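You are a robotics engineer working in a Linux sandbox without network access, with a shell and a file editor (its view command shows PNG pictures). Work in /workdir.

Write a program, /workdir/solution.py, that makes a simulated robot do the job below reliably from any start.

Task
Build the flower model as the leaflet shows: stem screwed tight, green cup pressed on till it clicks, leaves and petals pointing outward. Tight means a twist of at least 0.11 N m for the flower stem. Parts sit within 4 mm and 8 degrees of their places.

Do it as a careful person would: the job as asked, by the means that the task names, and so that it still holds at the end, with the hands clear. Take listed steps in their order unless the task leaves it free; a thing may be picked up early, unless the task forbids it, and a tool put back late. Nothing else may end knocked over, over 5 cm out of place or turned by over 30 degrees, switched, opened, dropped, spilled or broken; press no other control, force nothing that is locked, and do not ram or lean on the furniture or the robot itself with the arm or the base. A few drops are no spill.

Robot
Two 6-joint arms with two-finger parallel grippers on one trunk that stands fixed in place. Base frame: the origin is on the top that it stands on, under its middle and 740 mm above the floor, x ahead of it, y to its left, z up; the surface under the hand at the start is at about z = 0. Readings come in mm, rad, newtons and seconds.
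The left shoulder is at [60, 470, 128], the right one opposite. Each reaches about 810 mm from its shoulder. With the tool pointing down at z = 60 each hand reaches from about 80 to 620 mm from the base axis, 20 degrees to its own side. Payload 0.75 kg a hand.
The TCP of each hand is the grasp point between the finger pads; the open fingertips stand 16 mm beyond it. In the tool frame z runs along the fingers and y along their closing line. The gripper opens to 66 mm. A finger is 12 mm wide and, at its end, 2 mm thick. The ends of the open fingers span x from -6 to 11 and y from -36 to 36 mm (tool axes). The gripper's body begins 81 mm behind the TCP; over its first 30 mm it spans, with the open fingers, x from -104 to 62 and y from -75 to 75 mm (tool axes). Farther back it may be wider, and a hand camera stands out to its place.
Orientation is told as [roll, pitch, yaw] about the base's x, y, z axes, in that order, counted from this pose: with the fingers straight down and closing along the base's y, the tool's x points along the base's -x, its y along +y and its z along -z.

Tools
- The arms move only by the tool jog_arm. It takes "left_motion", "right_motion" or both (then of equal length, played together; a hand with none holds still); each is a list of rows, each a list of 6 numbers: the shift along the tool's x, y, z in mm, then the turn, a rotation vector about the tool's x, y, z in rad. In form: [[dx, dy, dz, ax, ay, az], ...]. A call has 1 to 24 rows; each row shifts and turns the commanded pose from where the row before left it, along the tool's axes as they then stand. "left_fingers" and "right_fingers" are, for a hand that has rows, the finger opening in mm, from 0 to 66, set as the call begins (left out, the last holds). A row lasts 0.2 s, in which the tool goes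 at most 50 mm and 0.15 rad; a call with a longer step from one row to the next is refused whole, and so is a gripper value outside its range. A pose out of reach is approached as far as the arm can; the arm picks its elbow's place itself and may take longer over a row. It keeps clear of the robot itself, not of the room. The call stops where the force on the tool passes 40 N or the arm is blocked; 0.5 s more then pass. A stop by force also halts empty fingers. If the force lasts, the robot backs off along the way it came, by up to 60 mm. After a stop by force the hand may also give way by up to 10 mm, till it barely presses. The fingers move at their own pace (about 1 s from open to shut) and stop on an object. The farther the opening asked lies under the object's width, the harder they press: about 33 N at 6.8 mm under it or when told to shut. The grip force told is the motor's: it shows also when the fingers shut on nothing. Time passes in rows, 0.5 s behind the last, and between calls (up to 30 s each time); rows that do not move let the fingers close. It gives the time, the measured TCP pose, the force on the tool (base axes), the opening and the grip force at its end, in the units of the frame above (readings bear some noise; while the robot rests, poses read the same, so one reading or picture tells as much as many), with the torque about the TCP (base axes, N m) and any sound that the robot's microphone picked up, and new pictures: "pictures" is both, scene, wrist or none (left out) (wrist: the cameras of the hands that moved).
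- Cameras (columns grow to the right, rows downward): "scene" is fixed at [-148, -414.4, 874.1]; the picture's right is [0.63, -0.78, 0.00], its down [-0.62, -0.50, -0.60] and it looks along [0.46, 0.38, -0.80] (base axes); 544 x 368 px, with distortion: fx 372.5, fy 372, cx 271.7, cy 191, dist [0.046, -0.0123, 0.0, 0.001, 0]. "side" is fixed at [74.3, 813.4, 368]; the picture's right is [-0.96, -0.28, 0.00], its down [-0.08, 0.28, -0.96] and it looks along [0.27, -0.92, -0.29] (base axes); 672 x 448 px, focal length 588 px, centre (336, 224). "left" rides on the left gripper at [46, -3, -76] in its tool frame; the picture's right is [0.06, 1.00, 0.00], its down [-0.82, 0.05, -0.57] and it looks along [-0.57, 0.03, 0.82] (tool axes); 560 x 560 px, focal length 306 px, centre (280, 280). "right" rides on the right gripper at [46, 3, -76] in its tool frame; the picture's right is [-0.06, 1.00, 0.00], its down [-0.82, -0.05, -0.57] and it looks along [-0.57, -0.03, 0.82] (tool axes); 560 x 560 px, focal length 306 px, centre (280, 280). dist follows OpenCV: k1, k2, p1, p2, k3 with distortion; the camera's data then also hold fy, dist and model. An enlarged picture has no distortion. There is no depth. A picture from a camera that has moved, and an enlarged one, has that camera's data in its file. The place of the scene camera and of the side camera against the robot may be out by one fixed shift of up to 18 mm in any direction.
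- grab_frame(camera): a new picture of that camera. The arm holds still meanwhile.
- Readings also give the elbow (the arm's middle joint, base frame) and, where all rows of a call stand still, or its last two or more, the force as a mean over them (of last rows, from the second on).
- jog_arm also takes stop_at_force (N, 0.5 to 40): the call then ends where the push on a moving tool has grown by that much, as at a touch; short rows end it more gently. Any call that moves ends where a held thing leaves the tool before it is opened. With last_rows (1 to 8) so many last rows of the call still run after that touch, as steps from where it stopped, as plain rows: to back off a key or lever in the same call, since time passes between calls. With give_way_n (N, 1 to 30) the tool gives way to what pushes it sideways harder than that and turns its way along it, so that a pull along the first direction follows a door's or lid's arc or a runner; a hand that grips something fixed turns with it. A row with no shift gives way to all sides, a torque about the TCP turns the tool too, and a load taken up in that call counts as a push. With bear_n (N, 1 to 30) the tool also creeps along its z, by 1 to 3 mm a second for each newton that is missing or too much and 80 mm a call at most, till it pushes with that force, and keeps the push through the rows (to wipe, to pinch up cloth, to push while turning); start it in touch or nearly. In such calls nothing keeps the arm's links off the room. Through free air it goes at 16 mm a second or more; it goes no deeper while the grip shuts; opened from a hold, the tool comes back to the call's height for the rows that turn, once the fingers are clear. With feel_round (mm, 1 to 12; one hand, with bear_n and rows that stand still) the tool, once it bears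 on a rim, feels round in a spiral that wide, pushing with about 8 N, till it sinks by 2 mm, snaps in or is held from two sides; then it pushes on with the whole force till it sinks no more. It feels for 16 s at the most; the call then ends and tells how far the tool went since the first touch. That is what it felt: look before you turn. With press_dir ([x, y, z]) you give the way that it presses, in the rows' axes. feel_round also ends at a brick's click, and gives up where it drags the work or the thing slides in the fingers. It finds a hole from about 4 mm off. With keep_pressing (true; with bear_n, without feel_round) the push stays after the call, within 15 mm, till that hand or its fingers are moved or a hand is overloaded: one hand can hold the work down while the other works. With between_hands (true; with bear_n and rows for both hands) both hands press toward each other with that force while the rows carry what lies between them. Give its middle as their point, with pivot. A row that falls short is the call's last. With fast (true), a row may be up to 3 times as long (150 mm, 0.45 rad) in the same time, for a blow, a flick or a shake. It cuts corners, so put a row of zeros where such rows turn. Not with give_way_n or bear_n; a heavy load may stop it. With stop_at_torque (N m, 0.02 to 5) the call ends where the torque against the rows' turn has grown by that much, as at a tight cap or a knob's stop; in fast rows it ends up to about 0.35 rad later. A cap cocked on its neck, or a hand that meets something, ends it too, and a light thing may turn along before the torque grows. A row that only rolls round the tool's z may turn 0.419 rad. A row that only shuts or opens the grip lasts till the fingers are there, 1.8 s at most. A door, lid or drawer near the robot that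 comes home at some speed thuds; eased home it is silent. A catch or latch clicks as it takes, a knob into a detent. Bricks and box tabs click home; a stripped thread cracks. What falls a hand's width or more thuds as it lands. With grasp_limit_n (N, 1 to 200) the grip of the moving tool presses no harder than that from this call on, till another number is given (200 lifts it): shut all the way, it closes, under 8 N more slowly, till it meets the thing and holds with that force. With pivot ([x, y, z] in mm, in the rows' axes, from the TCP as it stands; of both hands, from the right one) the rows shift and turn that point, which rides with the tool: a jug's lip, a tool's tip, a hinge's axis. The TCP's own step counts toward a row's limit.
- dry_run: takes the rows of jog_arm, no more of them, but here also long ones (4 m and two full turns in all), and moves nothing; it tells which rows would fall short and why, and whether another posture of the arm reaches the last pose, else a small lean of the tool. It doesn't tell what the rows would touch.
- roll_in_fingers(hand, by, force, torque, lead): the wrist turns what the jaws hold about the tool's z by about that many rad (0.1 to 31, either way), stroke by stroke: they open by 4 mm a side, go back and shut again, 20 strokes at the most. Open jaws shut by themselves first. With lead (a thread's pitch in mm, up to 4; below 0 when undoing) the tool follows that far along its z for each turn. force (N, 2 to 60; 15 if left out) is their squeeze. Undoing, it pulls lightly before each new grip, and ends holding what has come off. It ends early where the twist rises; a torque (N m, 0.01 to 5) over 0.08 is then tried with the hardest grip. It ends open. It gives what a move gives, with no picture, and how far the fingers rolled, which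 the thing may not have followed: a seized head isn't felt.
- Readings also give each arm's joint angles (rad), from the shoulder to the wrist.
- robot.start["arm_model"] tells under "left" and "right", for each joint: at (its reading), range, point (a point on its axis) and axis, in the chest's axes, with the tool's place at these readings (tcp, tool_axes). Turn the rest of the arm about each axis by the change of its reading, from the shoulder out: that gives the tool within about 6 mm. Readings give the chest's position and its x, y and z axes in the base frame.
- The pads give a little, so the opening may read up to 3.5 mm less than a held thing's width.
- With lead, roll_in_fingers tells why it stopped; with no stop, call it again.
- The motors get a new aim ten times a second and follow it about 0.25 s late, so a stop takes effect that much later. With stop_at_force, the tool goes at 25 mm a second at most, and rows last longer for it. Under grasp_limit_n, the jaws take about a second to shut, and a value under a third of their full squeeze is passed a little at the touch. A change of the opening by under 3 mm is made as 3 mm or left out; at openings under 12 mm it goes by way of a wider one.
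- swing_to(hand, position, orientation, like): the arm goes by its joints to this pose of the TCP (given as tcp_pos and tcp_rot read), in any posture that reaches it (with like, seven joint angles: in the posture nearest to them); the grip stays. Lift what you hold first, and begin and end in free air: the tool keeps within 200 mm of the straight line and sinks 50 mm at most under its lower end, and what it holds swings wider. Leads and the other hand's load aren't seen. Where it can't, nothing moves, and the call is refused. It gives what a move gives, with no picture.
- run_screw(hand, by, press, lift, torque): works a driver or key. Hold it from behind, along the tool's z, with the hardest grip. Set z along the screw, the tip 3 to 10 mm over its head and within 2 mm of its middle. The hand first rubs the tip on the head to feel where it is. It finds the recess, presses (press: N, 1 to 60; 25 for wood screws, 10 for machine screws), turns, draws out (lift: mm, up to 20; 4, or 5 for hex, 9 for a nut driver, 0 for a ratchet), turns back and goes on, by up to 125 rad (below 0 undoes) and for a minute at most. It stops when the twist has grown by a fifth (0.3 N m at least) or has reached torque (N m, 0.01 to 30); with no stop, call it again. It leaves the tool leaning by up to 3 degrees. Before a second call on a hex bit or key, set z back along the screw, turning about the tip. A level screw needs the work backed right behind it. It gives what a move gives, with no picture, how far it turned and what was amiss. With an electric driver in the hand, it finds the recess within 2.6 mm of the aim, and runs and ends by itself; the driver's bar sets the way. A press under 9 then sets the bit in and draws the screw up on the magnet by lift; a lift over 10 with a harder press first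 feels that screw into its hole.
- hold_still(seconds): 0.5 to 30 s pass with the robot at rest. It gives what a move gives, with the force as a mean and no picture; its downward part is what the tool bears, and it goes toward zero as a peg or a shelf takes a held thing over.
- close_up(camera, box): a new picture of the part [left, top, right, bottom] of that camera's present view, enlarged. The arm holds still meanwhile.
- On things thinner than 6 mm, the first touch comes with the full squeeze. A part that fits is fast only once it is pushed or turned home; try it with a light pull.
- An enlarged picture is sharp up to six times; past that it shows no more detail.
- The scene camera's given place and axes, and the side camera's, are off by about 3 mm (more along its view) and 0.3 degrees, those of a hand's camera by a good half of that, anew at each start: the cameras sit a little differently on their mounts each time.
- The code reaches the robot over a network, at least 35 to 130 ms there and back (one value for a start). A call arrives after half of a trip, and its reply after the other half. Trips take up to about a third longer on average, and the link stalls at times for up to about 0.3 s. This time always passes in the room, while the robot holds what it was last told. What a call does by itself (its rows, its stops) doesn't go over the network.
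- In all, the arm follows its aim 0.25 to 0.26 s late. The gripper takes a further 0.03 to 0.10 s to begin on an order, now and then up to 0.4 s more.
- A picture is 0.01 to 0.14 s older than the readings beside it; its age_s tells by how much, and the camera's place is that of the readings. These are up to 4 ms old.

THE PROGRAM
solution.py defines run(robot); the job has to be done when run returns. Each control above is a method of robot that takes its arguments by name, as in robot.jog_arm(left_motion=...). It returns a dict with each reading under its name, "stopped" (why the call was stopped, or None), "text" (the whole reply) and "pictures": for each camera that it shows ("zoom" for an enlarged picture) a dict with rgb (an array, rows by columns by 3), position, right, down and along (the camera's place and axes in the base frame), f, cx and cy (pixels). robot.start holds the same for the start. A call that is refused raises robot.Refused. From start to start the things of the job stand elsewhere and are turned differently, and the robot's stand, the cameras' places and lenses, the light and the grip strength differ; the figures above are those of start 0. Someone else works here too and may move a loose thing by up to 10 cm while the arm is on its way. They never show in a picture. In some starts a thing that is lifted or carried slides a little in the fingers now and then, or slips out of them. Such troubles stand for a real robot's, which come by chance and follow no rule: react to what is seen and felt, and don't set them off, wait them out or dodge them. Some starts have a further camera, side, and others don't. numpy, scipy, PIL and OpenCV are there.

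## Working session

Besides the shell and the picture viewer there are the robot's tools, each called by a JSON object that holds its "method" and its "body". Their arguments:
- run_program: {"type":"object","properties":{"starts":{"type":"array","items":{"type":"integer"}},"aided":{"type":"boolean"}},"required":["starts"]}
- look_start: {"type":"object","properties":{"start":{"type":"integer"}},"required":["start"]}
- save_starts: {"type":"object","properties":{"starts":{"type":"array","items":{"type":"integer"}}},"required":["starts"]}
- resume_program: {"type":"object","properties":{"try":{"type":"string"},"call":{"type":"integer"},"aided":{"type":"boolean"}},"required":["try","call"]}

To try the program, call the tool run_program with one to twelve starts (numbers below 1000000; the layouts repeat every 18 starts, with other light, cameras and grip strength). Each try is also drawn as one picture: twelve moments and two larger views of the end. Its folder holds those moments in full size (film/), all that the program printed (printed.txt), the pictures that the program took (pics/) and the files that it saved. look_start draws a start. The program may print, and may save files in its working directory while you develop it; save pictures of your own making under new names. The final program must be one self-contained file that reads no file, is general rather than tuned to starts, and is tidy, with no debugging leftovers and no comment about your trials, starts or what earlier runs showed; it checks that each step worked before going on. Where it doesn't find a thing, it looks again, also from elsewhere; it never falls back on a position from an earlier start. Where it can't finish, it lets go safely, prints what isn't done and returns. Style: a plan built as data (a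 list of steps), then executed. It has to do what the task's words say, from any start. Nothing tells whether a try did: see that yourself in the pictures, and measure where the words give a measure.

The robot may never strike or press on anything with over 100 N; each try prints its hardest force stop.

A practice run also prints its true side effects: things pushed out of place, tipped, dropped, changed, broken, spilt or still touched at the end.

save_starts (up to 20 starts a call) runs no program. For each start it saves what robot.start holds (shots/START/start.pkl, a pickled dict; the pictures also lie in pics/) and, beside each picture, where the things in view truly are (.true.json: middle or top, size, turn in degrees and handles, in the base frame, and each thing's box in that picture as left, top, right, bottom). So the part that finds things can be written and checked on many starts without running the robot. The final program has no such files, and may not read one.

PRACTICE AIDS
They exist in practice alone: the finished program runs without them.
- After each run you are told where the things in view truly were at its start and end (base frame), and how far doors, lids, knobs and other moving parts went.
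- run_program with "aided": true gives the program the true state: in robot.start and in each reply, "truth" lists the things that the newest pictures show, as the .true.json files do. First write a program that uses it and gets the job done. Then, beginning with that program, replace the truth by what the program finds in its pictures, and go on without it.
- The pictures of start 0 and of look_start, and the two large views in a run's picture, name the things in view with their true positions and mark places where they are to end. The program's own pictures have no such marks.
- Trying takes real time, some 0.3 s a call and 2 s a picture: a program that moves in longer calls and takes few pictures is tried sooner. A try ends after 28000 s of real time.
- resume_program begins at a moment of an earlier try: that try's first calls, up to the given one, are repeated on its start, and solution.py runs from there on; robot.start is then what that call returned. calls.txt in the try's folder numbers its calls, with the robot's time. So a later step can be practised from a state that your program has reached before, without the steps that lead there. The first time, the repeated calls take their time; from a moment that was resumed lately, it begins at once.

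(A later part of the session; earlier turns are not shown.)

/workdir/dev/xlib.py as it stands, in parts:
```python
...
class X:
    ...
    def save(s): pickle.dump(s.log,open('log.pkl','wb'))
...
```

```bash
cd /workdir; cat src/h_choose.py; sed -n 1,400p src/g_room.py | sed -n 50,400p
```

```text
# ----------------------------------------------------------------------------
# Choosing: which arm takes which part by which grip.
# ----------------------------------------------------------------------------
Handling = namedtuple("Handling", "cost arm thing grip tool opening")
APPROACH = 45.0
EASY = 5.0  # a handling that costs less is done without looking for a detour


def takings(kind, T, grip, slope=0.3):
    """Ways to bring open fingers to this grip on a part that lies at T. They point down by this slope at least."""
    for spin in kind.spins:
        tool = T @ spin @ grip.tool
        if tool[2, 2] < -slope:
            for spare, cost in ((18, 0), (11, 0.8)):
                yield cost + tool[2, 1] ** 2, tool, -APPROACH * tool[:3, 2], grip.width + spare, spin


def seatings(kind, seat, grip):
    """Ways to seat a part that is held by this grip."""
    return [(0, seat @ spin @ grip.tool, Z * (kind.depth + 12), grip.width + 8, spin) for spin in kind.spins]


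def choose(table, things, grips, onward):
    """The best handling of one of these things, or None. onward(room, grip) is the cost of what follows."""
    best = Handling(math.inf, *[None] * 5)
    for arm in table.arms:
        near = [(thing, Room(table, arm, thing)) for thing in things if norm(thing.middle - arm.shoulder) < 800]
        room = Room(table, arm, *things[:len(things) == 1])
        for grip in sorted(grips, key=lambda each: each.cost):
            for thing, around in near:
                if grip.cost < best.cost:
                    cost, option = around.stance(takings(thing.kind, thing.pose, grip))
                    cost += grip.cost + sum(1 + 3 * (norm(gap_between(T, option[1])[3:]) < 8 * DEG)
                                            for T in thing.tries if option)
                    if cost < best.cost:
                        cost += onward(room, grip)
                    if cost < best.cost:
                        best = Handling(cost, arm, thing, grip, option[1], option[3])
    return best if best.arm else None


def choose_direct(table, things, kind, seat):
    """The best handling by which one of these things gets straight to this seat, or None."""
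    return choose(table, things, kind.grips, lambda room, grip: room.stance(seatings(kind, seat, grip))[0])


def free_places(table, kind):
    """Poses in which a part could lie flat and clear of everything, on the tray or beside it, in mixed order."""
    tree = cKDTree(np.vstack([table.fixtures] + [put(other.pose, HOLDERS if other.kind is TRAY else other.kind.cloud)
                                                 for other in table.things if other.host not in table.arms]))
    lying = turn(Y, kind.rests[0 if kind is CUP else 1][1] * DEG)
    lying = shift(-put(lying, kind.shape.middle) * [1, 1, 0] - Z * put(lying, kind.cloud)[:, 2].min()) @ lying
    for x, y, yaw in np.random.default_rng(0).uniform((60, -420, 0), (500, 420, 2 * math.pi), (8000, 3)):
        T = shift(x, y, 0) @ turn(Z, yaw) @ lying
        points = put(T, kind.cloud[::5])
        floor = table.floor(np.vstack([points + [15, 15, 0], points - [15, 15, 0]]))
        if not np.ptp(floor) and tree.query(points + Z * np.max(floor), distance_upper_bound=20)[0].min() > 18:
            yield shift(0, 0, np.max(floor)) @ T


def lay_bys(table, thing, seat):
    """Places that the thing can be taken to its seat from: (cost, pose), cheapest first."""
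    kind, places = thing.kind, []
    rooms = [Room(table, arm, thing) for arm in table.arms]
    endings = sorted(((grip.cost + room.stance(seatings(kind, seat, grip), 0.12)[0], room, grip)
                      for room in rooms for grip in kind.grips), key=lambda ending: ending[0])
    for T in free_places(table, kind):
        best = math.inf
        for cost, room, grip in endings:
            if cost < best and norm(T[:3, 3] - room.arm.shoulder) < 700:
                best = min(best, cost + room.stance(takings(kind, T, grip), 0.2)[0])
        if best < math.inf:
            places.append((best, T))
        if len(places) == (300 if kind.period else 100):
            break
    return sorted(places + on_end(thing, places), key=lambda place: place[0])


def on_end(thing, places):
    """These places with the part raised onto one end, for a grip that cannot lay it flat. Let go, it sinks down;
    a blade that is held on its back comes to lie the right way up."""
    kind, points, raised = thing.kind, thing.kind.shape.points, []
    if kind in (LEAF, PETAL):
        end, more = points[np.argmax(points[:, 0])], 0 if thing.pose[2, 2] < 0 else 10
        pitches = {pitch: more + pitch / 10 + 25 * (pitch > 90) for pitch in (58, 66, 74, 82, 90, 140, 170)}
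    else:
        end, pitches = Z * points[:, 2].min(), {} if kind is CUP else {60: 20, 45: 22, 30: 24}
    for cost, T in places:
        for pitch, more in pitches.items():
            U = T @ shift(end) @ turn(Y, (pitch - kind.rests[1][1]) * DEG) @ shift(-end)
            raised.append((cost + more, shift(0, 0, 2 + put(T, points)[:, 2].min() - put(U, points)[:, 2].min()) @ U))
    return raised


def layings(kind, places, grip, tries=()):
    """Ways to lay a part that is held by this grip at one of these places."""
    return [(cost + more + 3 * sum(norm(tool[:3, 3] - U[:3, 3]) < 80 for U in tries), tool, *rest)
            for cost, T in places for more, tool, *rest in takings(kind, T, grip, 0) if more < 0.1]


def choose_relay(table, things, places):
    """The best handling by which one of these things gets to one of these places, or None."""
    kind = things[0].kind
    return choose(table, things, kind.all_grips, lambda room, grip: room.stance(layings(kind, places, grip))[0])


def seats(kind):
    """The kind's seats, in the frame of the base or, for what goes on it, of the cup."""
    return {STEM: [shift(0, 0, STEM_FOOT)], LEAF: LEAF_SEATS,
            CUP: [shift(0, 0, CUP_TOP) @ turn(Z, 36 * DEG)], PETAL: PETAL_SEATS,
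            PISTIL: [shift(0, 0, BOSS)], STAMEN: STAMEN_SEATS}[kind]


def host_of(kind):
    return BASE if kind in (STEM, LEAF, CUP) else CUP
    return np.vstack(pieces), np.vstack(planes), np.cumsum([0] + [len(p) for p in planes[:-1]])


# A view is counted from the left shoulder and mirrored for the right: bearing, distance, height, camera's way, lean.
HOME = (5, 300, 330, -90, -5)


def view_pose(arm, view):
    bearing, distance, height, way, lean = view
    side = np.sign(arm.shoulder[1])
    place = arm.shoulder * [1, 1, 0] + rot(Z * side * bearing * DEG) @ X * distance + Z * height
    return tool_pose(place, side * (bearing + way) * DEG, lean * DEG)


def fixtures(arms):
    """Points on the camera's pole and on the arms' feet."""
    posts = [lathe([(50, 0), (50, 50), (30, 90), (40, 400)], "blank")]
    posts += [moved(shift(*arm.shoulder[:2], 0), lathe([(105, 0), (105, 15), (75, 25), (75, 175)], "blank"))
              for arm in arms]
    return Shape(*posts).cloud(15.0)


def foot_room(arm, T):
    """About how much nearer to the arm's foot the robot lets the hand come."""
    spots = put(T, [[-6, 0, -44], [-95, 0, -99], [-4, 0, -102]]) - arm.shoulder * [1, 1, 0]
    out, up = np.hypot(spots[:, 0], spots[:, 1]) - 130, spots[:, 2] - 68
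    return np.min(np.hypot(np.maximum(out, 0), np.maximum(up, 0)) - [32, 15, 64])


class Table:
    """edge: the y of its right edge, behind which a wall stands. It is no nearer than the arm's foot allows."""

    def __init__(self, arms):
        self.arms, self.things, self.fixtures = arms, [], fixtures(arms)
        self.edge = arms[1].shoulder[1] - 75

    def find_edge(self, pictures):
        """The edge is where the wood ends."""
        x, y = np.meshgrid(np.arange(180, 520, 8.0), np.arange(self.edge, -800, -4))
        votes = np.zeros(x.shape)
        for picture in pictures:
            points = np.stack([x, y, 0 * x], -1)
            uv = picture.pixels(points)
            shown = picture.inside(uv, 1) & (put(inv(picture.eye), points)[..., 2] < 650)
            column, row = uv[shown].astype(int).T
            votes[shown] += (picture.mask("wood")[row, column] - 0.4) * ~picture.cover(picture.screens)[row, column]
        self.edge = y[np.argmax(np.cumsum(votes.sum(1))), 0]

    def wall_room(self, arm, T, corners):
        """How far the hand and the elbow keep from the wall."""
        if arm is self.arms[0]:
            return math.inf
        waist, lift = arm.joints(T)[:2]
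        elbow = arm.shoulder[1] + min(305 * math.sin(lift - back) * math.sin(waist) for back in (0, 0.2))
        return min(elbow - 72 * abs(math.cos(waist)) - 10, corners[:, 1].min() - 3) - (self.edge - 38)

    def all(self, *kinds):
        return [thing for thing in self.things if thing.kind in kinds]

    def one(self, kind):
        return next(iter(self.all(kind)), None)

    def loose(self, *kinds):
        return [thing for thing in self.all(*kinds) if thing.seat is None and thing.host not in self.arms]

    def seated(self, *kinds):
        return [thing for thing in self.all(*kinds) if thing.seat is not None]

    def held(self, arm):
        return next((thing for thing in self.things if thing.host is arm), None)

    def shapes(self, *without):
        return [(thing.kind.shape, thing.pose) for thing in self.things
                if thing not in without and thing.kind not in (TRAY, BOARD)]

    def floor(self, points):
        """The height of the tray or the table under these points."""
        tray = self.one(TRAY)
        if tray is None:
            return TRAY_TOP / 2
        return TRAY_TOP * np.all(np.abs(put(inv(tray.pose), points)[..., :2]) < TRAY_HALF + 8, axis=-1)

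    def floors(self, picture, pixel):
        """The heights at which a thing at this pixel may lie: on the tray or table, on the base or on the cup."""
        tops = [thing.pose[:3, 3] for thing in self.all(BASE, CUP)]
        return [self.floor(picture.on_level(pixel, 30))] + [
            top[2] for top in tops if norm(picture.on_level(pixel, top[2] + 10) - top) < 90]


class Room:
    """The room that one arm has among all things but some, while the other is at home.
    Where those seem to lie under the floor, the floor is taken to be that much lower."""

    def __init__(self, table, arm, *without):
        self.table, self.arm = table, arm
        other = table.arms[1 - table.arms.index(arm)]
        self.points = np.vstack([put(thing.pose, thing.kind.cloud) for thing in table.things
                                 if thing not in without and thing.host is not arm]
                                + [table.fixtures, put(view_pose(other, HOME), hand_hull(66)[0])])
        self.tree = cKDTree(self.points)
        feet = [min(put(thing.pose, thing.kind.shape.points), key=lambda point: point[2]) for thing in without]
        self.sunk = max([0.0] + [table.floor(foot) - foot[2] for foot in feet])

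    def hand(self, T, gap, solid=False):
        corners, planes, firsts = hand_hull(round(gap), solid)
        corners = put(T, corners)
        least = min(np.min(corners[:, 2] - self.table.floor(corners)) + self.sunk, foot_room(self.arm, T),
                    self.table.wall_room(self.arm, T, corners))
        near = self.points[self.tree.query_ball_point(put(T, [-15, 0, -105]), 175)]
        if len(near):
            heights = planes[:, :3] @ put(inv(T), near).T + planes[:, 3:]
            least = min(least, np.maximum.reduceat(heights, firsts).min())
        return least

    def part(self, kind, T):
        points = put(T, kind.cloud[::2])
        return min(self.tree.query(points, distance_upper_bound=40)[0].min() - 1.5,
                   np.min(points[:, 2] - self.table.floor(points)))

    def forearm(self, q):
        """The clearance of a tube that ends in a flat housing."""
        elbow, wrist, T = self.arm.frames(q)
        spine = np.linspace((elbow + wrist) / 2, wrist, 6)
        across = np.outer([0, 0, 16, 16, 16, 12], unit(np.cross(wrist - elbow, T[:3, 2])))
        return self.tree.query(np.vstack([spine + across, spine - across]), distance_upper_bound=80)[0].min() - 29

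    def whole(self, q, gap):
        """The clearance of the forearm, the hand and what it holds."""
        T, held = self.arm.tool(q), self.table.held(self.arm)
        return min(self.forearm(q), self.hand(T, gap), self.part(held.kind, T @ held.local) if held else 99)

    def way_out(self, q, gap):
        """Small steps from these readings into the open, upward where that will do, and the clearance there."""
        arm, T, best = self.arm, self.arm.tool(q), ([q], self.whole(q, gap))
        queue, met = [(0.0, (0, 0, 0), *best)], set()
        while queue and best[1] < OPEN and len(met) < 250:
            _, cell, path, clear = heapq.heappop(queue)
            best = (path, clear) if clear > min(best[1] + 1, OPEN) else best
            for way in WAYS_OUT if clear < OPEN else ():
                goal = tuple(np.add(cell, way))
                q = arm.solve(shift(goal) @ T)
                if goal in met or arm.room(q) < min(0.02, arm.room(path[-1])):
                    continue
                met.add(goal)
                there = self.whole(q, gap)
                if there > min(clear, 8) - 0.3:
                    heapq.heappush(queue, (0.3 * len(path) - there - 0.2 * goal[2], goal, path + [q], there))
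                if there > clear + 6.5:
                    break
        return best

    def climb(self, q, height, gap, least):
        """Clear steps, if there are any, from these readings up to a height: if need be, after a step back."""
        arm, T = self.arm, self.arm.tool(q)
        for back in (0, 60, 120) if T[2, 3] < height else ():
            U = shift(back * unit((arm.shoulder - T[:3, 3]) * [1, 1, 0])) @ T
            steps = (arm.line(T, U, 40) if back else []) + arm.line(U, shift(0, 0, height - T[2, 3]) @ U, 40)
            steps = list(np.clip(steps, LOWEST + 0.03, HIGHEST - 0.03))
            if self.clear([q, *steps], gap, least):
                return steps
        return []

    def route(self, goal, gap, spare):
        """A clear path of readings to a goal that has spare mm of room: straight, over the top, or else round about."""
        arm, there = self.arm, self.whole(goal, gap)
        if there < spare:
            raise Setback("there is no room for the hand")
        if self.clear([arm.q, goal], gap, max(min(OPEN, self.whole(arm.q, gap), there) - 1.5, 2)):
            return [goal]
        (leave, first), (enter, last) = self.way_out(arm.q, gap), self.way_out(goal, gap)
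        for least in max(min(OPEN, first, last) - 3, 3) * np.array([1, 0.7, 0.45, 0.2]):
            rise, fall = leave, enter
            for height in (0, 110, 160, 210, 260, 310):
                rise, fall = (way + self.climb(way[-1], height, gap, least) for way in (rise, fall))
                if self.clear([rise[-1], fall[-1]], gap, least):
                    return rise[1:] + fall[::-1]
            across = self.roam(rise[-1], fall[-1], gap, least)
            if across is not None:
                return rise[1:] + across + fall[::-1]
        raise Setback("there is no clear way for the arm")

    def reach(self, start, goal, gap, least):
        """How far the joints can go from start toward goal with least mm of room."""
        steps = np.linspace(start, goal, int(np.abs((goal - start) * SWEEPS).sum() / 20) + 2)
        return next((last for last, q in zip(steps, steps[1:]) if self.whole(q, gap) < least), goal)

    def clear(self, path, gap, least):
        return all(self.reach(last, q, gap, least) is q for last, q in zip(path, path[1:]))

    def roam(self, start, goal, gap, least):
        """Two trees of paths grow toward the same random readings till they meet. Gives the way between, or None.
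        The hand keeps low and ahead of the trunk, and points down."""
        chance, trees = np.random.default_rng(0), ([[start]], [[goal]])
        for k in range(400):
            target = start + chance.uniform() * (goal - start) + chance.normal(size=6) * ROAMING * (1 + k / 130)
            target = np.clip(target, LOWEST + 0.03, HIGHEST - 0.03)
            T = self.arm.tool(target)
            if T[0, 3] < 110 or T[2, 3] > 430 or T[2, 2] > -0.3:
                continue
            for tree in trees:
                path = min(tree, key=lambda each: norm((each[-1] - target) * SWEEPS))
                tree.append(path + [self.reach(path[-1], target, gap, least)])
            if all(tree[-1][-1] is target for tree in trees):
                path = trees[0][-1] + trees[1][-1][-2::-1]
                for n in range(len(path) - 2, 0, -1):
                    if self.clear([path[n - 1], path[n + 1]], gap, least):
                        del path[n]
                return path[1:-1]
        return None

    def stance(self, options, slack=0.1, least=-2.0):
        """The cheapest of (cost, tool pose, way out, finger gap, ...) options, with its full cost.
        The joints keep slack rad from their limits. Grazing a thing, down to least mm, is the last resort."""
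        rated, best = [], (math.inf, None)
        for option in options:
            cost, T, out = option[:3]
            cost += strain(self.arm, T, slack)
            if cost < math.inf:
                rated.append((cost + strain(self.arm, shift(out) @ T, slack - 0.06), option))
        for cost, option in sorted(rated, key=lambda pair: pair[0]):
            if cost >= best[0]:
                break
            _, T, out, gap = option[:4]
            for share in (0, 0.5, 1):
                U = shift(out * share) @ T
                clear = min(self.hand(U, gap, True), self.forearm(self.arm.joints(U))) if cost < best[0] else -99
                cost += math.inf if clear < least else (max(0, 9 + 6 * share - clear) / 7) ** 2 + 4 * max(0, 2 - clear)
            if cost < best[0]:
                best = cost, option
        return best


def strain(arm, T, least):
    """What it costs to bring the joints so near their limits."""
    q = arm.solve(T)
    slack = arm.room(q)
    return math.inf if slack < least else (max(0, 0.35 - slack) / 0.25) ** 2 + 0.05 * q[3] ** 2 + 0.01 * q[5] ** 2


OPEN = 24.0
SWEEPS = np.array([500, 400, 300, 150, 200, 100])
WAYS_OUT = [(x, y, z) for z in (8, 0) for x in (0, 6, -6) for y in (0, 6, -6) if x or y or z]
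ROAMING = np.array([0.15, 0.15, 0.15, 0.06, 0.1, 0.15])
```

```bash
cd /workdir; python3 - <<'EOF'
import glob,json
from PIL import Image, ImageDraw
fs=sorted(glob.glob('runs/096_start234/pics/*.png'))
calls=[l.split() for l in open('runs/096_start234/calls.txt')]
shots=[c for c in calls if c[3] in('grab_frame','close_up')]
print(len(fs),len(shots),fs[:6])
off=len(fs)-len(shots)
sel=[(c,f) for c,f in zip(shots,fs[off:]) if 340<=int(c[0])<=360]
M=Image.new('RGB',(400*5,800))
for i,(c,f) in enumerate(sel[:10]):
    im=Image.open(f).convert('RGB').resize((400,400));ImageDraw.Draw(im).text((4,4),c[0]+' '+f[-14:],fill='yellow');M.paste(im,(i%5*400,i//5*400))
M.save('/tmp/m234.png')
EOF
grep -l "left the tool\|slipped out" runs/*/printed.txt | tr '\n' ' '; echo; grep -h "left the tool\|slipped out" runs/0[6-9]*/printed.txt | grep -v SETBACK | cut -c1-110 | sed 's/row [0-9]*//' | sort | uniq -c
```

```text
319 315 ['runs/096_start234/pics/000_left.png', 'runs/096_start234/pics/000_right.png', 'runs/096_start234/pics/000_scene.png', 'runs/096_start234/pics/000_side.png', 'runs/096_start234/pics/005_left.png', 'runs/096_start234/pics/008_left.png']
runs/042_start0/printed.txt runs/075_start72/printed.txt runs/075_start73/printed.txt runs/075_start78/printed.txt runs/075_start79/printed.txt runs/075_start80/printed.txt runs/075_start81/printed.txt runs/079_start81/printed.txt runs/085_start133/printed.txt runs/092_start167/printed.txt runs/092_start175/printed.txt runs/094_start212/printed.txt runs/096_start234/printed.txt 
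      3 put in leaf 1: the right arm was stopped: the held thing left the tool
      2 put in petal 1: the left arm was stopped: the held thing left the tool
      1 put in petal 3: the left arm was stopped: stopped in  (left hand): the held thing left the tool; the comm
      1 put in petal 4: the left arm was stopped: stopped in  (left hand): the held thing left the tool; the com
      2 put in stamen 1: the left arm was stopped: the held thing left the tool
      1 put in stamen 1: the stamen has slipped out
      2 put in the pistil: the right arm was stopped: the held thing left the tool
      1 set the cup on the stem: the right arm was stopped: stopped in  (right hand): the held thing left the to
      3 set the cup on the stem: the right arm was stopped: stopped in  (right hand): the held thing left the too
      1 set the cup on the stem: the right arm was stopped: the held thing left the tool
      1 stand the stem on the base: the right arm was stopped: the held thing left the tool
```

View /tmp/m234.png

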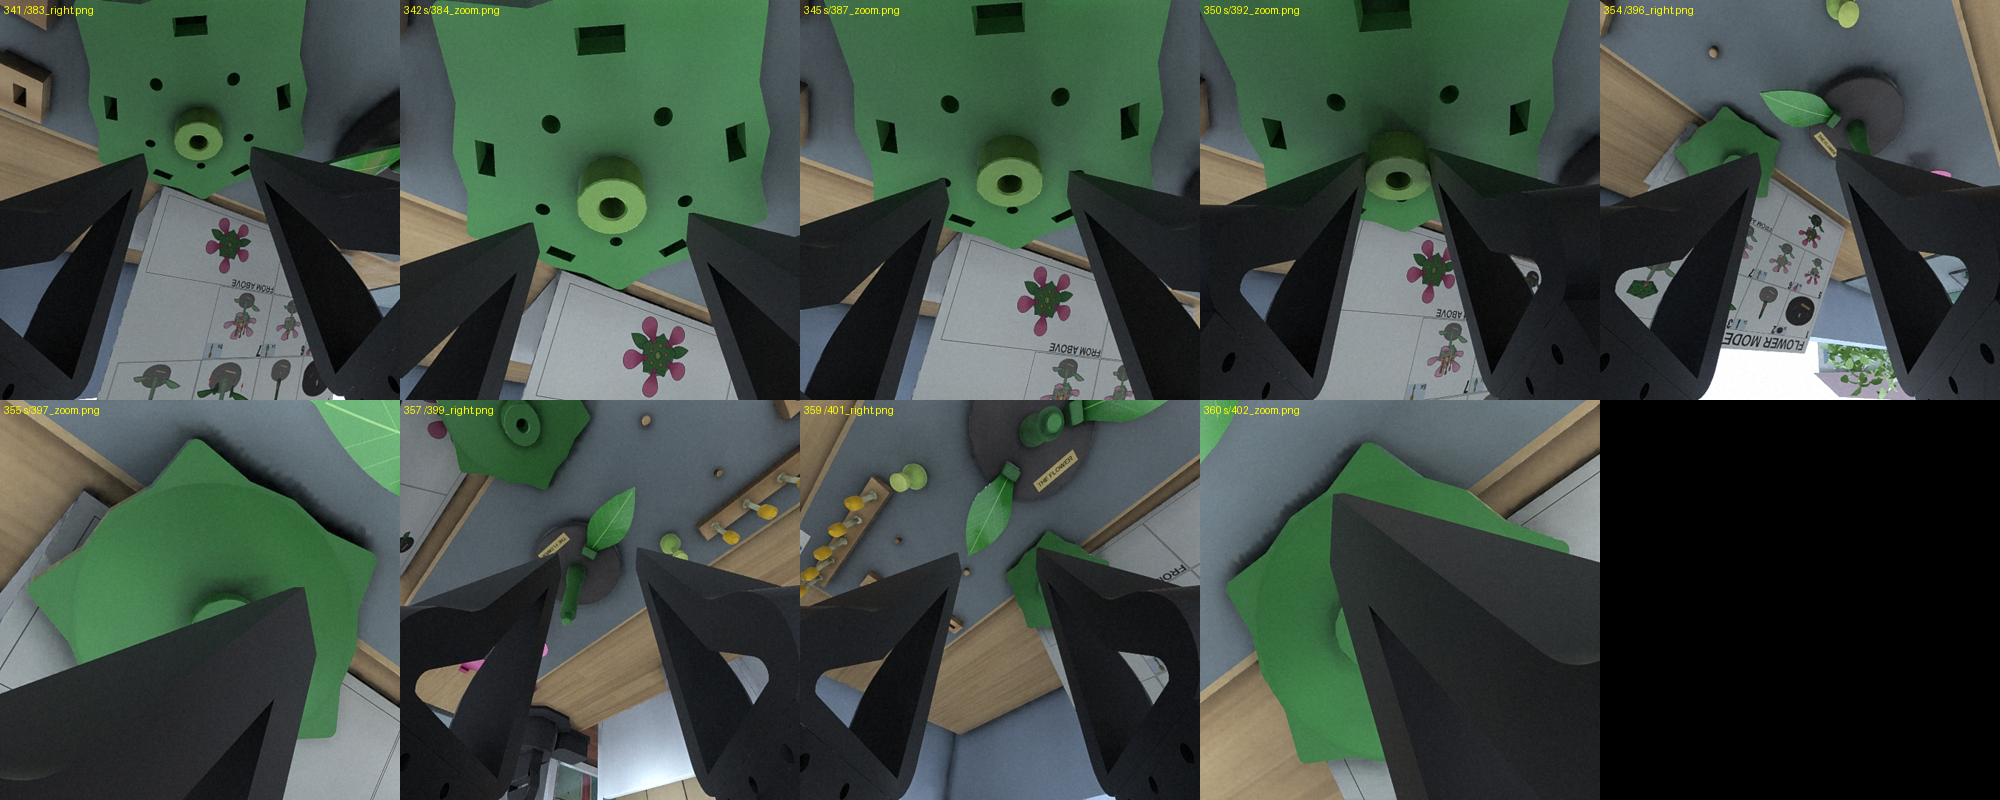

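```bash
cd /workdir; for f in $(grep -l "cup on the stem.*left the tool" runs/*/printed.txt); do echo "== $f"; grep -E "^(set the cup|press|Not done|The flower)" $f | cut -c1-140; done; ls -d runs/0[7-9]* | wc -l; cat dev/hook.py; sed -n 1,191p src/e_arm.py
```

```text
== runs/042_start0/printed.txt
set the cup on the stem: the right arm was stopped: stopped in row 11 (right hand): the held thing left the tool; the commanded pose is now 
== runs/075_start79/printed.txt
set the cup on the stem: the right arm was stopped: the held thing left the tool
set the cup on the stem: no cup is to be seen
set the cup on the stem: no cup is to be seen
set the cup on the stem: no cup is to be seen
set the cup on the stem: no cup is to be seen
set the cup on the stem: no cup is to be seen
set the cup on the stem: no cup is to be seen
set the cup on the stem: no cup is to be seen
Not done: set the cup on the stem; press the cup till it clicks; put in petal 1; put in petal 2; put in petal 3; put in petal 4; put in peta
== runs/085_start133/printed.txt
set the cup on the stem: the right arm was stopped: stopped in row 9 (right hand): the held thing left the tool; the commanded pose is now t
The flower is built.
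== runs/092_start167/printed.txt
set the cup on the stem: the right arm was stopped: stopped in row 9 (right hand): the held thing left the tool; the commanded pose is now t
The flower is built.
== runs/094_start212/printed.txt
set the cup on the stem: the right arm was stopped: stopped in row 8 (right hand): the held thing left the tool; the commanded pose is now t
The flower is built.
== runs/096_start234/printed.txt
set the cup on the stem: the right arm was stopped: stopped in row 21 (right hand): the held thing left the tool; the commanded pose is now 
set the cup on the stem: no cup is to be seen
set the cup on the stem: no cup is to be seen
set the cup on the stem: no cup is to be seen
set the cup on the stem: no cup is to be seen
set the cup on the stem: no cup is to be seen
set the cup on the stem: no cup is to be seen
set the cup on the stem: no cup is to be seen
Not done: set the cup on the stem; press the cup till it clicks; put in petal 1; put in petal 2; put in petal 3; put in petal 4; put in peta
128
"""dev hooks: trace of fits with overlays, state saving"""
exec(open('/workdir/dev/env.py').read())
import io
_fit=fit;TR=open('trace.txt','w');RB=[None];LAST=[None]
KN={id(getattr(k,a)):k.name for k in(TRAY,BOARD,BASE,CUP,STEM,LEAF,PETAL,PISTIL,STAMEN) for a in('shape','bare')};KN[id(STALK)]='stalk'
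def tr(*a): print(RB[0].n if RB[0] else 0,*a,file=TR,flush=True)
def fit(pictures,shape,T,*a,**k):
    f=_fit(pictures,shape,T,*a,**k);c=sys._getframe(1).f_code.co_name
    if c not in('identify','scan') and RB[0]:
        n=RB[0].n;nm=KN.get(id(shape),'held');key=(n,nm)
        if LAST[0] is None or LAST[0][0]!=key or f.score>LAST[0][1]:
            LAST[0]=(key,f.score);d=gap_between(T,f.pose)
            tr(' fit',c,nm,'%.2f'%f.score,f.seen,f.pose[:3,3].round(1),'tilt %.1f'%(math.acos(min(1,f.pose[2,2]))/DEG),'d',d[:3].round(1),(d[3:]/DEG).round(1))
            if len(pictures)==1: cv2.imwrite(f'o{n:04d}_{nm}.jpg',overlay(pictures[0],[(shape,f.pose)]))
    return f
CL=('Arm','Thing','Table','Bearings','Scout','Builder')
def dump(b,name=None):
    R=RB[0];ids={};out=[]
    def enc(o):
        if isinstance(o,Kind): return ('K',o.name)
        if isinstance(o,Logged): return ('R',)
        if type(o).__name__ in CL:
            if id(o) not in ids:
                ids[id(o)]=len(out);out.append(None);out[ids[id(o)]]=(type(o).__name__,{k:enc(v) for k,v in o.__dict__.items() if k!='reply'})
            return ('O',ids[id(o)])
        if isinstance(o,list): return ('L',[enc(x) for x in o])
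        return ('V',o)
    enc(b);st={**R.start,'pictures':{k:{**v,'rgb':v['rgb']} for k,v in R.start['pictures'].items() if k in('left','right')}}
    if not os.path.exists('start.pkl'): pickle.dump(st,open('start.pkl','wb'))
    pickle.dump((R.n,out),open(f'state{R.n:04d}.pkl','wb'));tr('STATE',name)
EDGES={2:-561,9:-561,1:-557,7:-657,10:-657,17:-609,0:-653,3:-649}
def load(run,n,robot=None):
    st=pickle.load(open(f'/workdir/runs/{run}/start.pkl','rb'));n,out=pickle.load(open(f'/workdir/runs/{run}/state{n:04d}.pkl','rb'))
    R=None
    if robot: R=RB[0]=Logged(robot,st);R.n=n
    objs=[object.__new__(globals()['Builder' if c=='Scout' and 'Builder' in globals() else c]) for c,_ in out]
    KK={k.name:k for k in(TRAY,BOARD,BASE,*PARTS)}
    def dec(e): return KK[e[1]] if e[0]=='K' else R if e[0]=='R' else objs[e[1]] if e[0]=='O' else [dec(x) for x in e[1]] if e[0]=='L' else e[1]
    for o,(c,d) in zip(objs,out): o.__dict__.update({k:dec(v) for k,v in d.items()})
    for t in objs[0].table.things: t.__dict__.setdefault('fast',t.kind is STEM and t.seat is not None);t.__dict__.setdefault('tries',[]);t.__dict__.setdefault('hints',[]);t.__dict__.setdefault('gripped',put(inv(t.local),PADS)[2]);t.__dict__.setdefault('width',t.kind.grips[0].width if t.kind.grips else 0)
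    objs[0].table.__dict__.setdefault('edge',EDGES.get(int(run.split('start')[1])%18,-545))
    if robot:
        for a in objs[0].arms: a.read(robot.start);a.clicked=False
    return objs[0]
MID={'petal':[40,0,13],'leaf':[44,0,20.5],'stamen':[0,0,21],'pistil':[0,0,25],'stem':[0,0,58.5],'cup':[0,0,-11],'base':[0,0,-6]}
def check(b,st):
    th={}
    for f in glob.glob(f'/workdir/shots/{st%18}/pics/*.true.json'):
        for t in json.load(open(f))['things']: th[(t['name'],tuple(t['centre']))]=t
    s=''
    for t in b.table.things:
        k=t.kind
        if k.name not in MID: s+=f' {k.name}{t.pose[:2,3].round()}/{heading(t.pose[:3,0])/DEG:.1f}';continue
        p=put(t.pose,MID[k.name]);c=min((x for x in th.values() if k.name in x['name']),key=lambda x:norm(p-x['centre']))
        s+=f" {k.name[:4]}({','.join('%.0f'%x for x in p-c['centre'])}"+(f" t{math.acos(min(1,t.pose[2,2]))/DEG-c['tilt']:.0f} y{wrap(heading(t.pose[:3,0])/DEG-c['yaw'],360):.0f}" if k in(PETAL,LEAF) else '')+')'
    return s+' missing '+str([k.name for k in b.missing()])
def startno(): return int(os.getcwd().split('start')[-1])
def guarded(b,f):
    try: f()
    except Exception:
        dump(b,'crash');raise
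_run=run
def go_on(robot,run,n,first,last=99,attempts=3):
    global ATTEMPTS
    ATTEMPTS=attempts;b=load(run,n,robot);names=[s.name for s in PLAN];k=[i for i,x in enumerate(names) if first in x][0]
    def f():
        for s in PLAN[k:k+last]:
            if not carry_out(b,s): break
    guarded(b,f);return b
def whole(robot,attempts=4):
    global ATTEMPTS
    ATTEMPTS=attempts;RB[0]=Logged(robot);_run(RB[0])

def tr_examine(picture,thing,arm):
    pickle.dump(dict(rgb=picture.rgb.astype(np.float16),f=picture.f,c=picture.centre,eye=picture.eye,tool=arm.pose,gap=arm.gap,local=thing.local,kind=thing.kind.name,width=thing.width),open(f'ex{RB[0].n:04d}.pkl','wb'))
def fake_move(robot,run,n,first,last,dx,dy,yaw):
    """as go_on, but the base is believed to be elsewhere"""
    global ATTEMPTS
    ATTEMPTS=6;b=load(run,n,robot);base=b.table.one(BASE)
    base.pose=shift(dx,dy,0)@base.pose@turn(Z,yaw*DEG)
    names=[s.name for s in PLAN];k=[i for i,x in enumerate(names) if first in x][0]
    def f():
        for s in PLAN[k:k+last]:
            if not carry_out(b,s): break
    guarded(b,f)
def drops(robot,names):
    """dev test: a carried part of each of these kinds is let fall once, on its way"""
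    todo=list(names);rng=np.random.default_rng(startno());_go=Scout.go
    def go(self,arm,T,fingers=None,spare=-4.0):
        th=self.table.held(arm)
        if th and th.kind.name in todo and norm(T[:3,3]-arm.pose[:3,3])>100:
            todo.remove(th.kind.name);_f=arm.follow
            def follow(path,*a,**k):
                del arm.follow
                pts=np.vstack([np.linspace(p,q,8)[1:] for p,q in zip([arm.q]+list(path),path)])
                d=np.cumsum([norm(arm.tool(q)[:3,3]-arm.tool(p)[:3,3]) for p,q in zip([arm.q]+list(pts),pts)])
                n=max(1,int(np.searchsorted(d,d[-1]*rng.uniform(0.15,1.0))));_f(list(pts[:n]),*a,**k)
                arm.fingers(arm.gap+22);arm.jog([[0]*6]*2);arm.fingers(0);tr('DROPPED',th.kind.name,th.middle.round())
                arm.reply['stopped']='the held thing left the tool';return False
            arm.follow=follow
        return _go(self,arm,T,fingers,spare)
    Scout.go=go;whole(robot,8)
def spin_base(robot,run,n):
    b=load(run,n,robot);base=b.table.one(BASE);arm=min(b.arms,key=lambda e:norm(e.shoulder-base.middle))
    at=lambda roll,z=85:tool_pose(base.pose[:3,3]+z*Z,heading(base.middle-arm.shoulder)-roll)
    beside=lambda:at(0,105)@shift(55,0,0)
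    b.go(arm,beside(),34);b.steer(arm,at(0),10);arm.follow([arm.solve(at(-1))]);arm.settle(at(-1),0.7);arm.fingers(0,grasp_limit_n=200)
    for roll in np.linspace(-1,0.5,11)[1:]:
        arm.follow([arm.solve(at(roll,92))]);print(round(roll,2),round(arm.twist(3),3),arm.reply[arm.side+'_ft_force'][2])
    arm.move(at(0.5,84),2);arm.fingers(34);b.steer(arm,beside(),12)


# ----------------------------------------------------------------------------
# Arms. Joints: waist, shoulder, elbow, forearm roll, wrist pitch, wrist roll.
# ----------------------------------------------------------------------------
LOWEST = np.array([-2.9, -1.5, 0.38, -2.6, 0.25, -2.9])
HIGHEST = np.array([2.9, 1.38, 2.8, 2.6, 2.15, 2.9])
STIFFNESS = np.array([300, 300, 300, 30, 30, 10]) * 1000.0


def about_y(angle):
    c, s = math.cos(angle), math.sin(angle)
    return np.array([[c, 0, s], [0, 1, 0], [-s, 0, c]])


def about_z(angle):
    c, s = math.cos(angle), math.sin(angle)
    return np.array([[c, -s, 0], [s, c, 0], [0, 0, 1]])


def loads(q):
    """Rough gravity moments on shoulder, elbow and wrist."""
    return np.array([math.sin(q[1]) + 0.83 * math.sin(q[1] + q[2]), math.sin(q[1] + q[2]),
                     math.sin(q[1] + q[2] + q[4])])


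def lags(q):
    """How far each joint's command has to lead it when it moves down, and when it moves up."""
    shoulder, _, wrist = loads(q)
    return (np.array([-0.18, -1.38 * shoulder, -0.78, -0.21, -0.32 - 0.25 * wrist, -0.22]) * DEG,
            np.array([0.18, 0.35 - 0.52 * shoulder, 0.11, 0.21, 0.16 - 0.25 * wrist, 0.22]) * DEG)


class Arm:
    """Poses are those of the true tool. errors holds what has been learnt about the readings."""

    def __init__(self, robot, side):
        self.robot, self.side = robot, side
        model = robot.start["arm_model"][side]
        points = np.array(model["point"])
        self.shoulder = points[1] + robot.start["chest position"]
        self.links = norm(points[3] - points[1]), norm(points[5] - points[3]), norm(model["tcp"] - points[5])
        self.errors = np.zeros(9)
        self.read(robot.start)
        self.aim = self.q + np.mean(lags(self.q), axis=0)
        eye = robot.start["pictures"][side]
        self.mount = inv(self.frames(self.q)[2]) @ eye_of(eye)
        self.gains, self.push, self.clicked = np.ones(3), 0.0, False

    def read(self, reply):
        R = Rotation.from_euler("xyz", reply[self.side + "_tcp_rot"]).as_matrix() @ DOWN
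        self.q = self.joints(pose(R, reply[self.side + "_tcp_pos"]))
        self.gap, self.reply = reply[self.side + "_finger_gap"], reply

    def frames(self, q):
        """Elbow, wrist and tool for these joint angles."""
        waist = about_z(q[0])
        forearm = waist @ about_y(q[1] + q[2])
        elbow = self.shoulder + self.links[0] * (waist @ about_y(q[1]))[:, 2]
        wrist = elbow + self.links[1] * forearm[:, 2]
        R = forearm @ about_z(q[3]) @ about_y(q[4]) @ about_z(q[5])
        return elbow, wrist, pose(R, wrist + self.links[2] * R[:, 2])

    def joints(self, T):
        upper, fore, hand = self.links
        wrist = T[:3, 3] - hand * T[:3, 2] - self.shoulder
        out, span = math.hypot(*wrist[:2]), norm(wrist)
        bend = math.acos(max(-1, min(1, (span ** 2 - upper ** 2 - fore ** 2) / (2 * upper * fore))))
        lift = math.atan2(out, wrist[2]) - math.atan2(fore * math.sin(bend), upper + fore * math.cos(bend))
        R = (about_z(heading(wrist)) @ about_y(lift + bend)).T @ T[:3, :3]
        return np.array([heading(wrist), lift, bend, math.atan2(R[1, 2], R[0, 2]),
                         math.acos(max(-1, min(1, R[2, 2]))), math.atan2(R[2, 1], -R[2, 0])])

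    def deviation(self, q, errors):
        off = errors[:6].copy()
        off[[1, 2, 4]] += errors[6:] * loads(q)
        return off

    def tool(self, q, errors=None):
        return self.frames(q + self.deviation(q, self.errors if errors is None else errors))[2]

    @property
    def pose(self):
        return self.tool(self.q)

    @property
    def eye(self):
        return self.pose @ self.mount

    def solve(self, T):
        """The readings at which the tool truly is at T."""
        q = self.joints(T)
        return q - self.deviation(q - self.deviation(q, self.errors), self.errors)

    def room(self, q):
        """How far (rad) these joint angles keep from their limits."""
        return min(np.min(q - LOWEST), np.min(HIGHEST - q))

    def call(self, control, **arguments):
        reply = getattr(self.robot, control)(**arguments)
        self.read(reply)
        self.clicked |= any(sound in str(reply.get("heard")) for sound in ("snap", "click"))
        return reply

    def rows(self, aims, pace):
        """Pairs of a joint command and the row that leads to it. pace is the share of the full speed."""
        rows = []
        for last, aim in zip([self.aim] + aims, aims):
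            pieces, excess = 1, 2
            while excess > 1:
                steps = np.linspace(last, aim, pieces + 1)
                tools = [self.frames(q)[2] for q in steps]
                gaps = [gap_between(A, B) for A, B in zip(tools, tools[1:])]
                excess = max(np.abs(aim - last).max() / pieces / 0.2,
                             *(max(norm(gap[:3]) / 48 / pace, norm(gap[3:]) / 0.145 / pace ** 0.5) for gap in gaps))
                pieces = math.ceil(pieces * excess)
            rows += zip(steps[1:], (gap.tolist() for gap in gaps))
        return rows

    def jog(self, rows, fingers=None, **options):
        if fingers is not None:
            options[self.side + "_fingers"] = float(np.clip(fingers, 0, 66))
        return self.call("jog_arm", **{self.side + "_motion": rows}, **options)

    def bend(self, force, at):
        """How far the joints' commands have to lead for a point of the tool to push with this force."""
        spot = lambda q: put(self.frames(q)[2], at)
        return np.array([spot(self.q + d) - spot(self.q) for d in np.eye(6) * 1e-4]) @ force / 1e-4 / STIFFNESS

    def follow(self, path, fingers=None, free=True, push=0.0, pace=1.0):
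        """Go through these readings, leading each joint by its lag. Tells whether nothing stopped the arm."""
        anchor, aim, way, aims = self.q, self.aim - self.push, np.zeros(6), []
        for k, q in enumerate(path):
            moving = np.abs(q - anchor) > 0.05 * DEG
            way, anchor = np.where(moving, np.sign(q - anchor), way), np.where(moving, q, anchor)
            down, up = lags(q)
            aim = np.where(way == 0, aim, anchor + np.where(way > 0, up, down))
            aims.append(aim + self.push + (push - self.push) * min(1, (k + 1) / min(len(path), 3)))
        rows, self.push = self.rows(aims, pace), push
        for k in range(0, len(rows), 24):
            reply = self.jog([row for _, row in rows[k:k + 24]], fingers)
            self.aim, fingers = rows[k:k + 24][-1][0], None
            short = norm(self.frames(self.aim - push)[2][:3, 3] - self.frames(self.q)[2][:3, 3])
            if reply["stopped"] or short > 45:
                reply["stopped"] = reply["stopped"] or "it fell short of its aim"
                self.aim, self.push = self.q, 0.0
                return False
        if free and not np.any(push):
            down, up = lags(self.q)
            likely = np.where(way == 0, np.clip(self.aim, self.q + down, self.q + up),
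                              self.q + np.where(way > 0, up, down))
            self.aim = self.aim + 0.7 * (likely - self.aim)
        return True

    def line(self, A, B, step=20.0):
        gap = gap_between(A, B)
        count = int(max(norm(gap[:3]), 330 * norm(gap[3:])) / step) + 1
        return [self.solve(blend(A, B, k / count)) for k in range(1, count + 1)]

    def move(self, T, step=20.0, **options):
        return self.follow(self.line(self.pose, T, step), **options)

    def settle(self, T, within=1.0, tries=3):
        for _ in range(tries):
            gap = gap_between(self.pose, T)
            if norm(gap[:3]) < within and norm(gap[3:]) < within * 0.8 * DEG:
                break
            self.move(T)

    def bear(self, point, pushes):
        """Push down with a point of the tool by each (pose, force) in turn, and yield after each.
        The point is steered over its place in that pose."""
        aside, drift, level = np.zeros(3), np.zeros(3), math.inf
        for T, force in pushes:
            aside -= 0.4 * drift * [1, 1, 0]
            level = min(level, put(self.pose, point)[2] - 1)
            lower = shift(0, 0, level - put(T, point)[2]) @ T
            if not self.move(lower, 2, free=False, push=self.bend(aside - Z * force, point)):
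                return
            drift = put(self.pose, point) - put(T, point)
            tr("   bear", force, aside.round(1), drift.round(1), self.reply[self.side + "_ft_force"], self.reply.get("heard"))
            yield force

    def twist(self, readings=1):
        """The mean of some readings of the torque about the upright, the last move's first."""
        replies = [self.reply] + [self.jog([[0] * 6]) for _ in range(readings - 1)]
        return np.mean([reply[self.side + "_moment"][2] for reply in replies])

    def fingers(self, gap, **options):
        return self.jog([[0] * 6], gap, **options)
```

```bash
cd /workdir; python3 - <<'EOF'
from PIL import Image, ImageDraw
import glob
M=Image.new('RGB',(1280,800))
for i,d in enumerate(['075_start79','042_start0','096_start234']):
    M.paste(Image.open(sorted(glob.glob(f'runs/{d}/film/*.png'))[-1]).convert('RGB'),(i%2*640,i//2*400))
M.paste(Image.open('runs/096_start234/pics/399_right.png').crop((0,0,320,200)).resize((640,400),Image.LANCZOS),(640,400))
M.save('/tmp/m.png')
EOF
ls runs/075_start79 | grep -v jpg | tr '\n' ' '; cat src/b_shape.py | sed -n 1,140p; grep -n "class Bearings" -A62 src/e_arm.py
```

```text
calls.log calls.txt ex0092.pkl ex0096.pkl ex0231.pkl ex0236.pkl ex0263.pkl ex0270.pkl ex0305.pkl film film.png pics printed.txt solution.py start.pkl state0079.pkl state0112.pkl state0218.pkl state0251.pkl state0289.pkl state0311.pkl state0432.pkl state0488.pkl state0561.pkl state0617.pkl state0673.pkl state0746.pkl state0802.pkl state0804.pkl trace.txt 

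# ----------------------------------------------------------------------------
# Shapes: triangle meshes whose faces carry a paint.
# ----------------------------------------------------------------------------
# hue and its half width (degrees), least and most chroma, shade (0 black .. 9 bright)
Paint = namedtuple("Paint", "hue width least most shade")
PAINTS = {
    "air": None,
    "pink": Paint(-8, 30, 0.16, 9, 7),
    "magenta": Paint(-2, 30, 0.25, 9, 4),
    "green": Paint(150, 27, 0.16, 9, 5),
    "green side": Paint(150, 27, 0.16, 9, 3),
    "lime": Paint(115, 22, 0.2, 9, 7),
    "lime side": Paint(115, 24, 0.2, 9, 4),
    "yellow": Paint(70, 16, 0.72, 9, 7),
    "cream": Paint(85, 45, 0.04, 0.42, 6),
    "label": Paint(82, 25, 0.2, 0.8, 8),
    "wood": Paint(58, 25, 0.18, 0.9, 6),
    "felt": Paint(0, 999, -1, 0.3, 3),
    "paper": Paint(0, 999, -1, 0.25, 8),
    "steel": Paint(0, 999, -1, 0.3, 8),
    "slate": Paint(0, 999, -1, 0.3, 2),
    "finger": Paint(0, 999, -1, 0.3, 1),
    "hole": Paint(0, 999, -1, 9, 0),
    "blank": None,
}
PAINT = {name: k for k, name in enumerate(PAINTS)}
GREENS = ("green", "lime")


def loft(rings, paint, caps=None):
    """Skin over rings that run anticlockwise about the way from the first to the last."""
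    rings = np.asarray(rings, float)
    m, n = rings.shape[:2]
    bands = [paint] * (m - 1) if isinstance(paint, str) else list(paint)
    first, last = caps or (bands[0], bands[-1])
    a = np.arange(n)
    b = (a + 1) % n
    faces, paints = [], []
    for k, band in enumerate(bands):
        lo, hi = k * n, (k + 1) * n
        faces += [np.c_[lo + a, lo + b, hi + b], np.c_[lo + a, hi + b, hi + a]]
        paints += [band] * (2 * n)
    top = (m - 1) * n
    faces += [np.c_[b, a, np.full(n, m * n)], np.c_[top + a, top + b, np.full(n, m * n + 1)]]
    paints += [first] * n + [last] * n
    points = np.vstack([rings.reshape(-1, 3), rings[0].mean(0), rings[-1].mean(0)])
    return points, np.vstack(faces), np.array([PAINT[name] for name in paints])


def circle(r, z, n=20, at=(0, 0)):
    a = np.arange(n) * 2 * math.pi / n
    return np.c_[at[0] + r * np.cos(a), at[1] + r * np.sin(a), np.full(n, z)]


def oblong(hx, hy, z, r=0.0):
    """A rectangle of these half sizes, its corners rounded by r."""
    points = []
    for k, (sx, sy) in enumerate(((1, 1), (-1, 1), (-1, -1), (1, -1))):
        for a in (np.array([0, 30, 60, 90]) + 90 * k) * DEG if r else [0]:
            points.append([sx * (hx - r) + r * math.cos(a), sy * (hy - r) + r * math.sin(a), z])
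    return np.array(points)


def lathe(profile, paint, caps=None, n=20):
    return loft([circle(r, z, n) for r, z in profile], paint, caps)


def decal(ring, paint):
    """A flat patch that faces up."""
    k = np.arange(1, len(ring) - 1)
    return np.asarray(ring, float), np.c_[0 * k, k, k + 1], np.full(len(k), PAINT[paint])


def moved(T, piece):
    return put(T, piece[0]), piece[1], piece[2]


class Shape:
    def __init__(self, *pieces):
        starts = np.cumsum([0] + [len(p[0]) for p in pieces])
        self.points = np.vstack([p[0] for p in pieces])
        self.faces = np.vstack([p[1] + s for p, s in zip(pieces, starts)])
        self.paint = np.concatenate([p[2] for p in pieces])
        corner = self.points[self.faces]
        self.normals = np.cross(corner[:, 1] - corner[:, 0], corner[:, 2] - corner[:, 0])
        self.levels = np.einsum("ij,ij->i", self.normals, corner[:, 0])
        self.edges = np.stack([self.faces, np.roll(self.faces, -1, 1)], 2).reshape(-1, 2)
        self.owner = np.repeat(np.arange(len(self.faces)), 3)
        owners = {tuple(e): f for e, f in zip(self.edges.tolist(), self.owner)}
        self.other = np.array([owners.get((b, a), -1) for a, b in self.edges.tolist()])
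        self.middle = (self.points.min(0) + self.points.max(0)) / 2
        self.radius = np.linalg.norm(self.points - self.middle, axis=1).max()

    def cloud(self, spacing):
        """Points all over the surface, about this far apart."""
        spots = []
        for a, b, c in self.points[self.faces]:
            n = int(max(norm(b - a), norm(c - a), norm(c - b)) / spacing) + 1
            i, j = np.triu_indices(n + 1)
            spots.append(a + np.outer(i / n, b - a) + np.outer(1 - j / n, c - a))
        spots = np.vstack(spots)
        return spots[np.unique(np.round(spots / spacing), axis=0, return_index=True)[1]]

    def facing(self, T):
        """Which faces look toward a camera in whose frame the shape stands at T."""
        return self.normals @ inv(T)[:3, 3] > self.levels

    def outline_edges(self, T):
        front = self.facing(T)
        shown = front[self.owner] & (self.paint[self.owner] != PAINT["blank"])
        rim = (self.other < 0) | ~front[self.other]
        return self.edges[shown & (rim | (self.paint[self.owner] < self.paint[self.other]))]
228:class Bearings:
229-    """A Kalman filter over both arms' reading errors and the poses of the base and the cup."""
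230-
231-    def __init__(self, arms):
232-        self.arms, self.marks = arms, []
233-        self.spread = np.diag(np.r_[np.tile([1.2] * 6 + [0.5] * 3, 2) * DEG, np.ones(12)] ** 2)
234-
235-    def block(self, kind):
236-        return slice(18, 24) if kind is BASE else slice(24, 30)
237-
238-    def loosen(self, thing, shifts, turns):
239-        """The thing may have moved by about this much (mm, degrees). The cup rocks about its foot."""
240-        k, foot = self.block(thing.kind), -Z * (CUP_FOOT - 6) * (thing.kind is CUP)
241-        self.spread[k, k] += np.linalg.inv(belief(np.eye(4), shifts, np.array(turns) * DEG, about=foot))
242-
243-    def mark(self, thing, shifts, turns):
244-        k = self.block(thing.kind)
245-        self.marks.append(thing)
246-        self.spread[k], self.spread[:, k] = 0, 0
247-        self.loosen(thing, shifts, turns)
248-
249-    def unmark(self, thing):
250-        self.marks = [mark for mark in self.marks if mark is not thing]
251-
252-    def sight(self, arm, thing, found):
253-        seen = inv(arm.eye) @ found.pose
254-        H, first = np.zeros((6, 30)), 9 * self.arms.index(arm)
255-        H[:, self.block(thing.kind)] = np.eye(6)
256-        for k, nudge in enumerate(np.eye(9) * 1e-4):
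257-            H[:, first + k] = -gap_between(found.pose, arm.tool(arm.q, arm.errors + nudge) @ arm.mount @ seen) / 1e-4
258-        noise = (np.linalg.inv(found.information)
259-                 + np.linalg.inv(belief(found.pose, 0.35, 0.12 * DEG, about=(inv(seen))[:3, 3])))
260-        miss = gap_between(thing.pose, found.pose)
261-        weight = np.linalg.inv(H @ self.spread @ H.T + noise)
262-        gain = self.spread @ H.T @ weight
263-        change = gain @ miss
264-        self.spread = self.spread - gain @ H @ self.spread
265-        self.spread = (self.spread + self.spread.T) / 2
266-        for k, each in enumerate(self.arms):
267-            each.errors = each.errors + change[9 * k:9 * k + 9]
268-        for mark in self.marks:
269-            mark.pose = mark.pose @ step_of(change[self.block(mark.kind)])
270-        return miss @ weight @ miss
```

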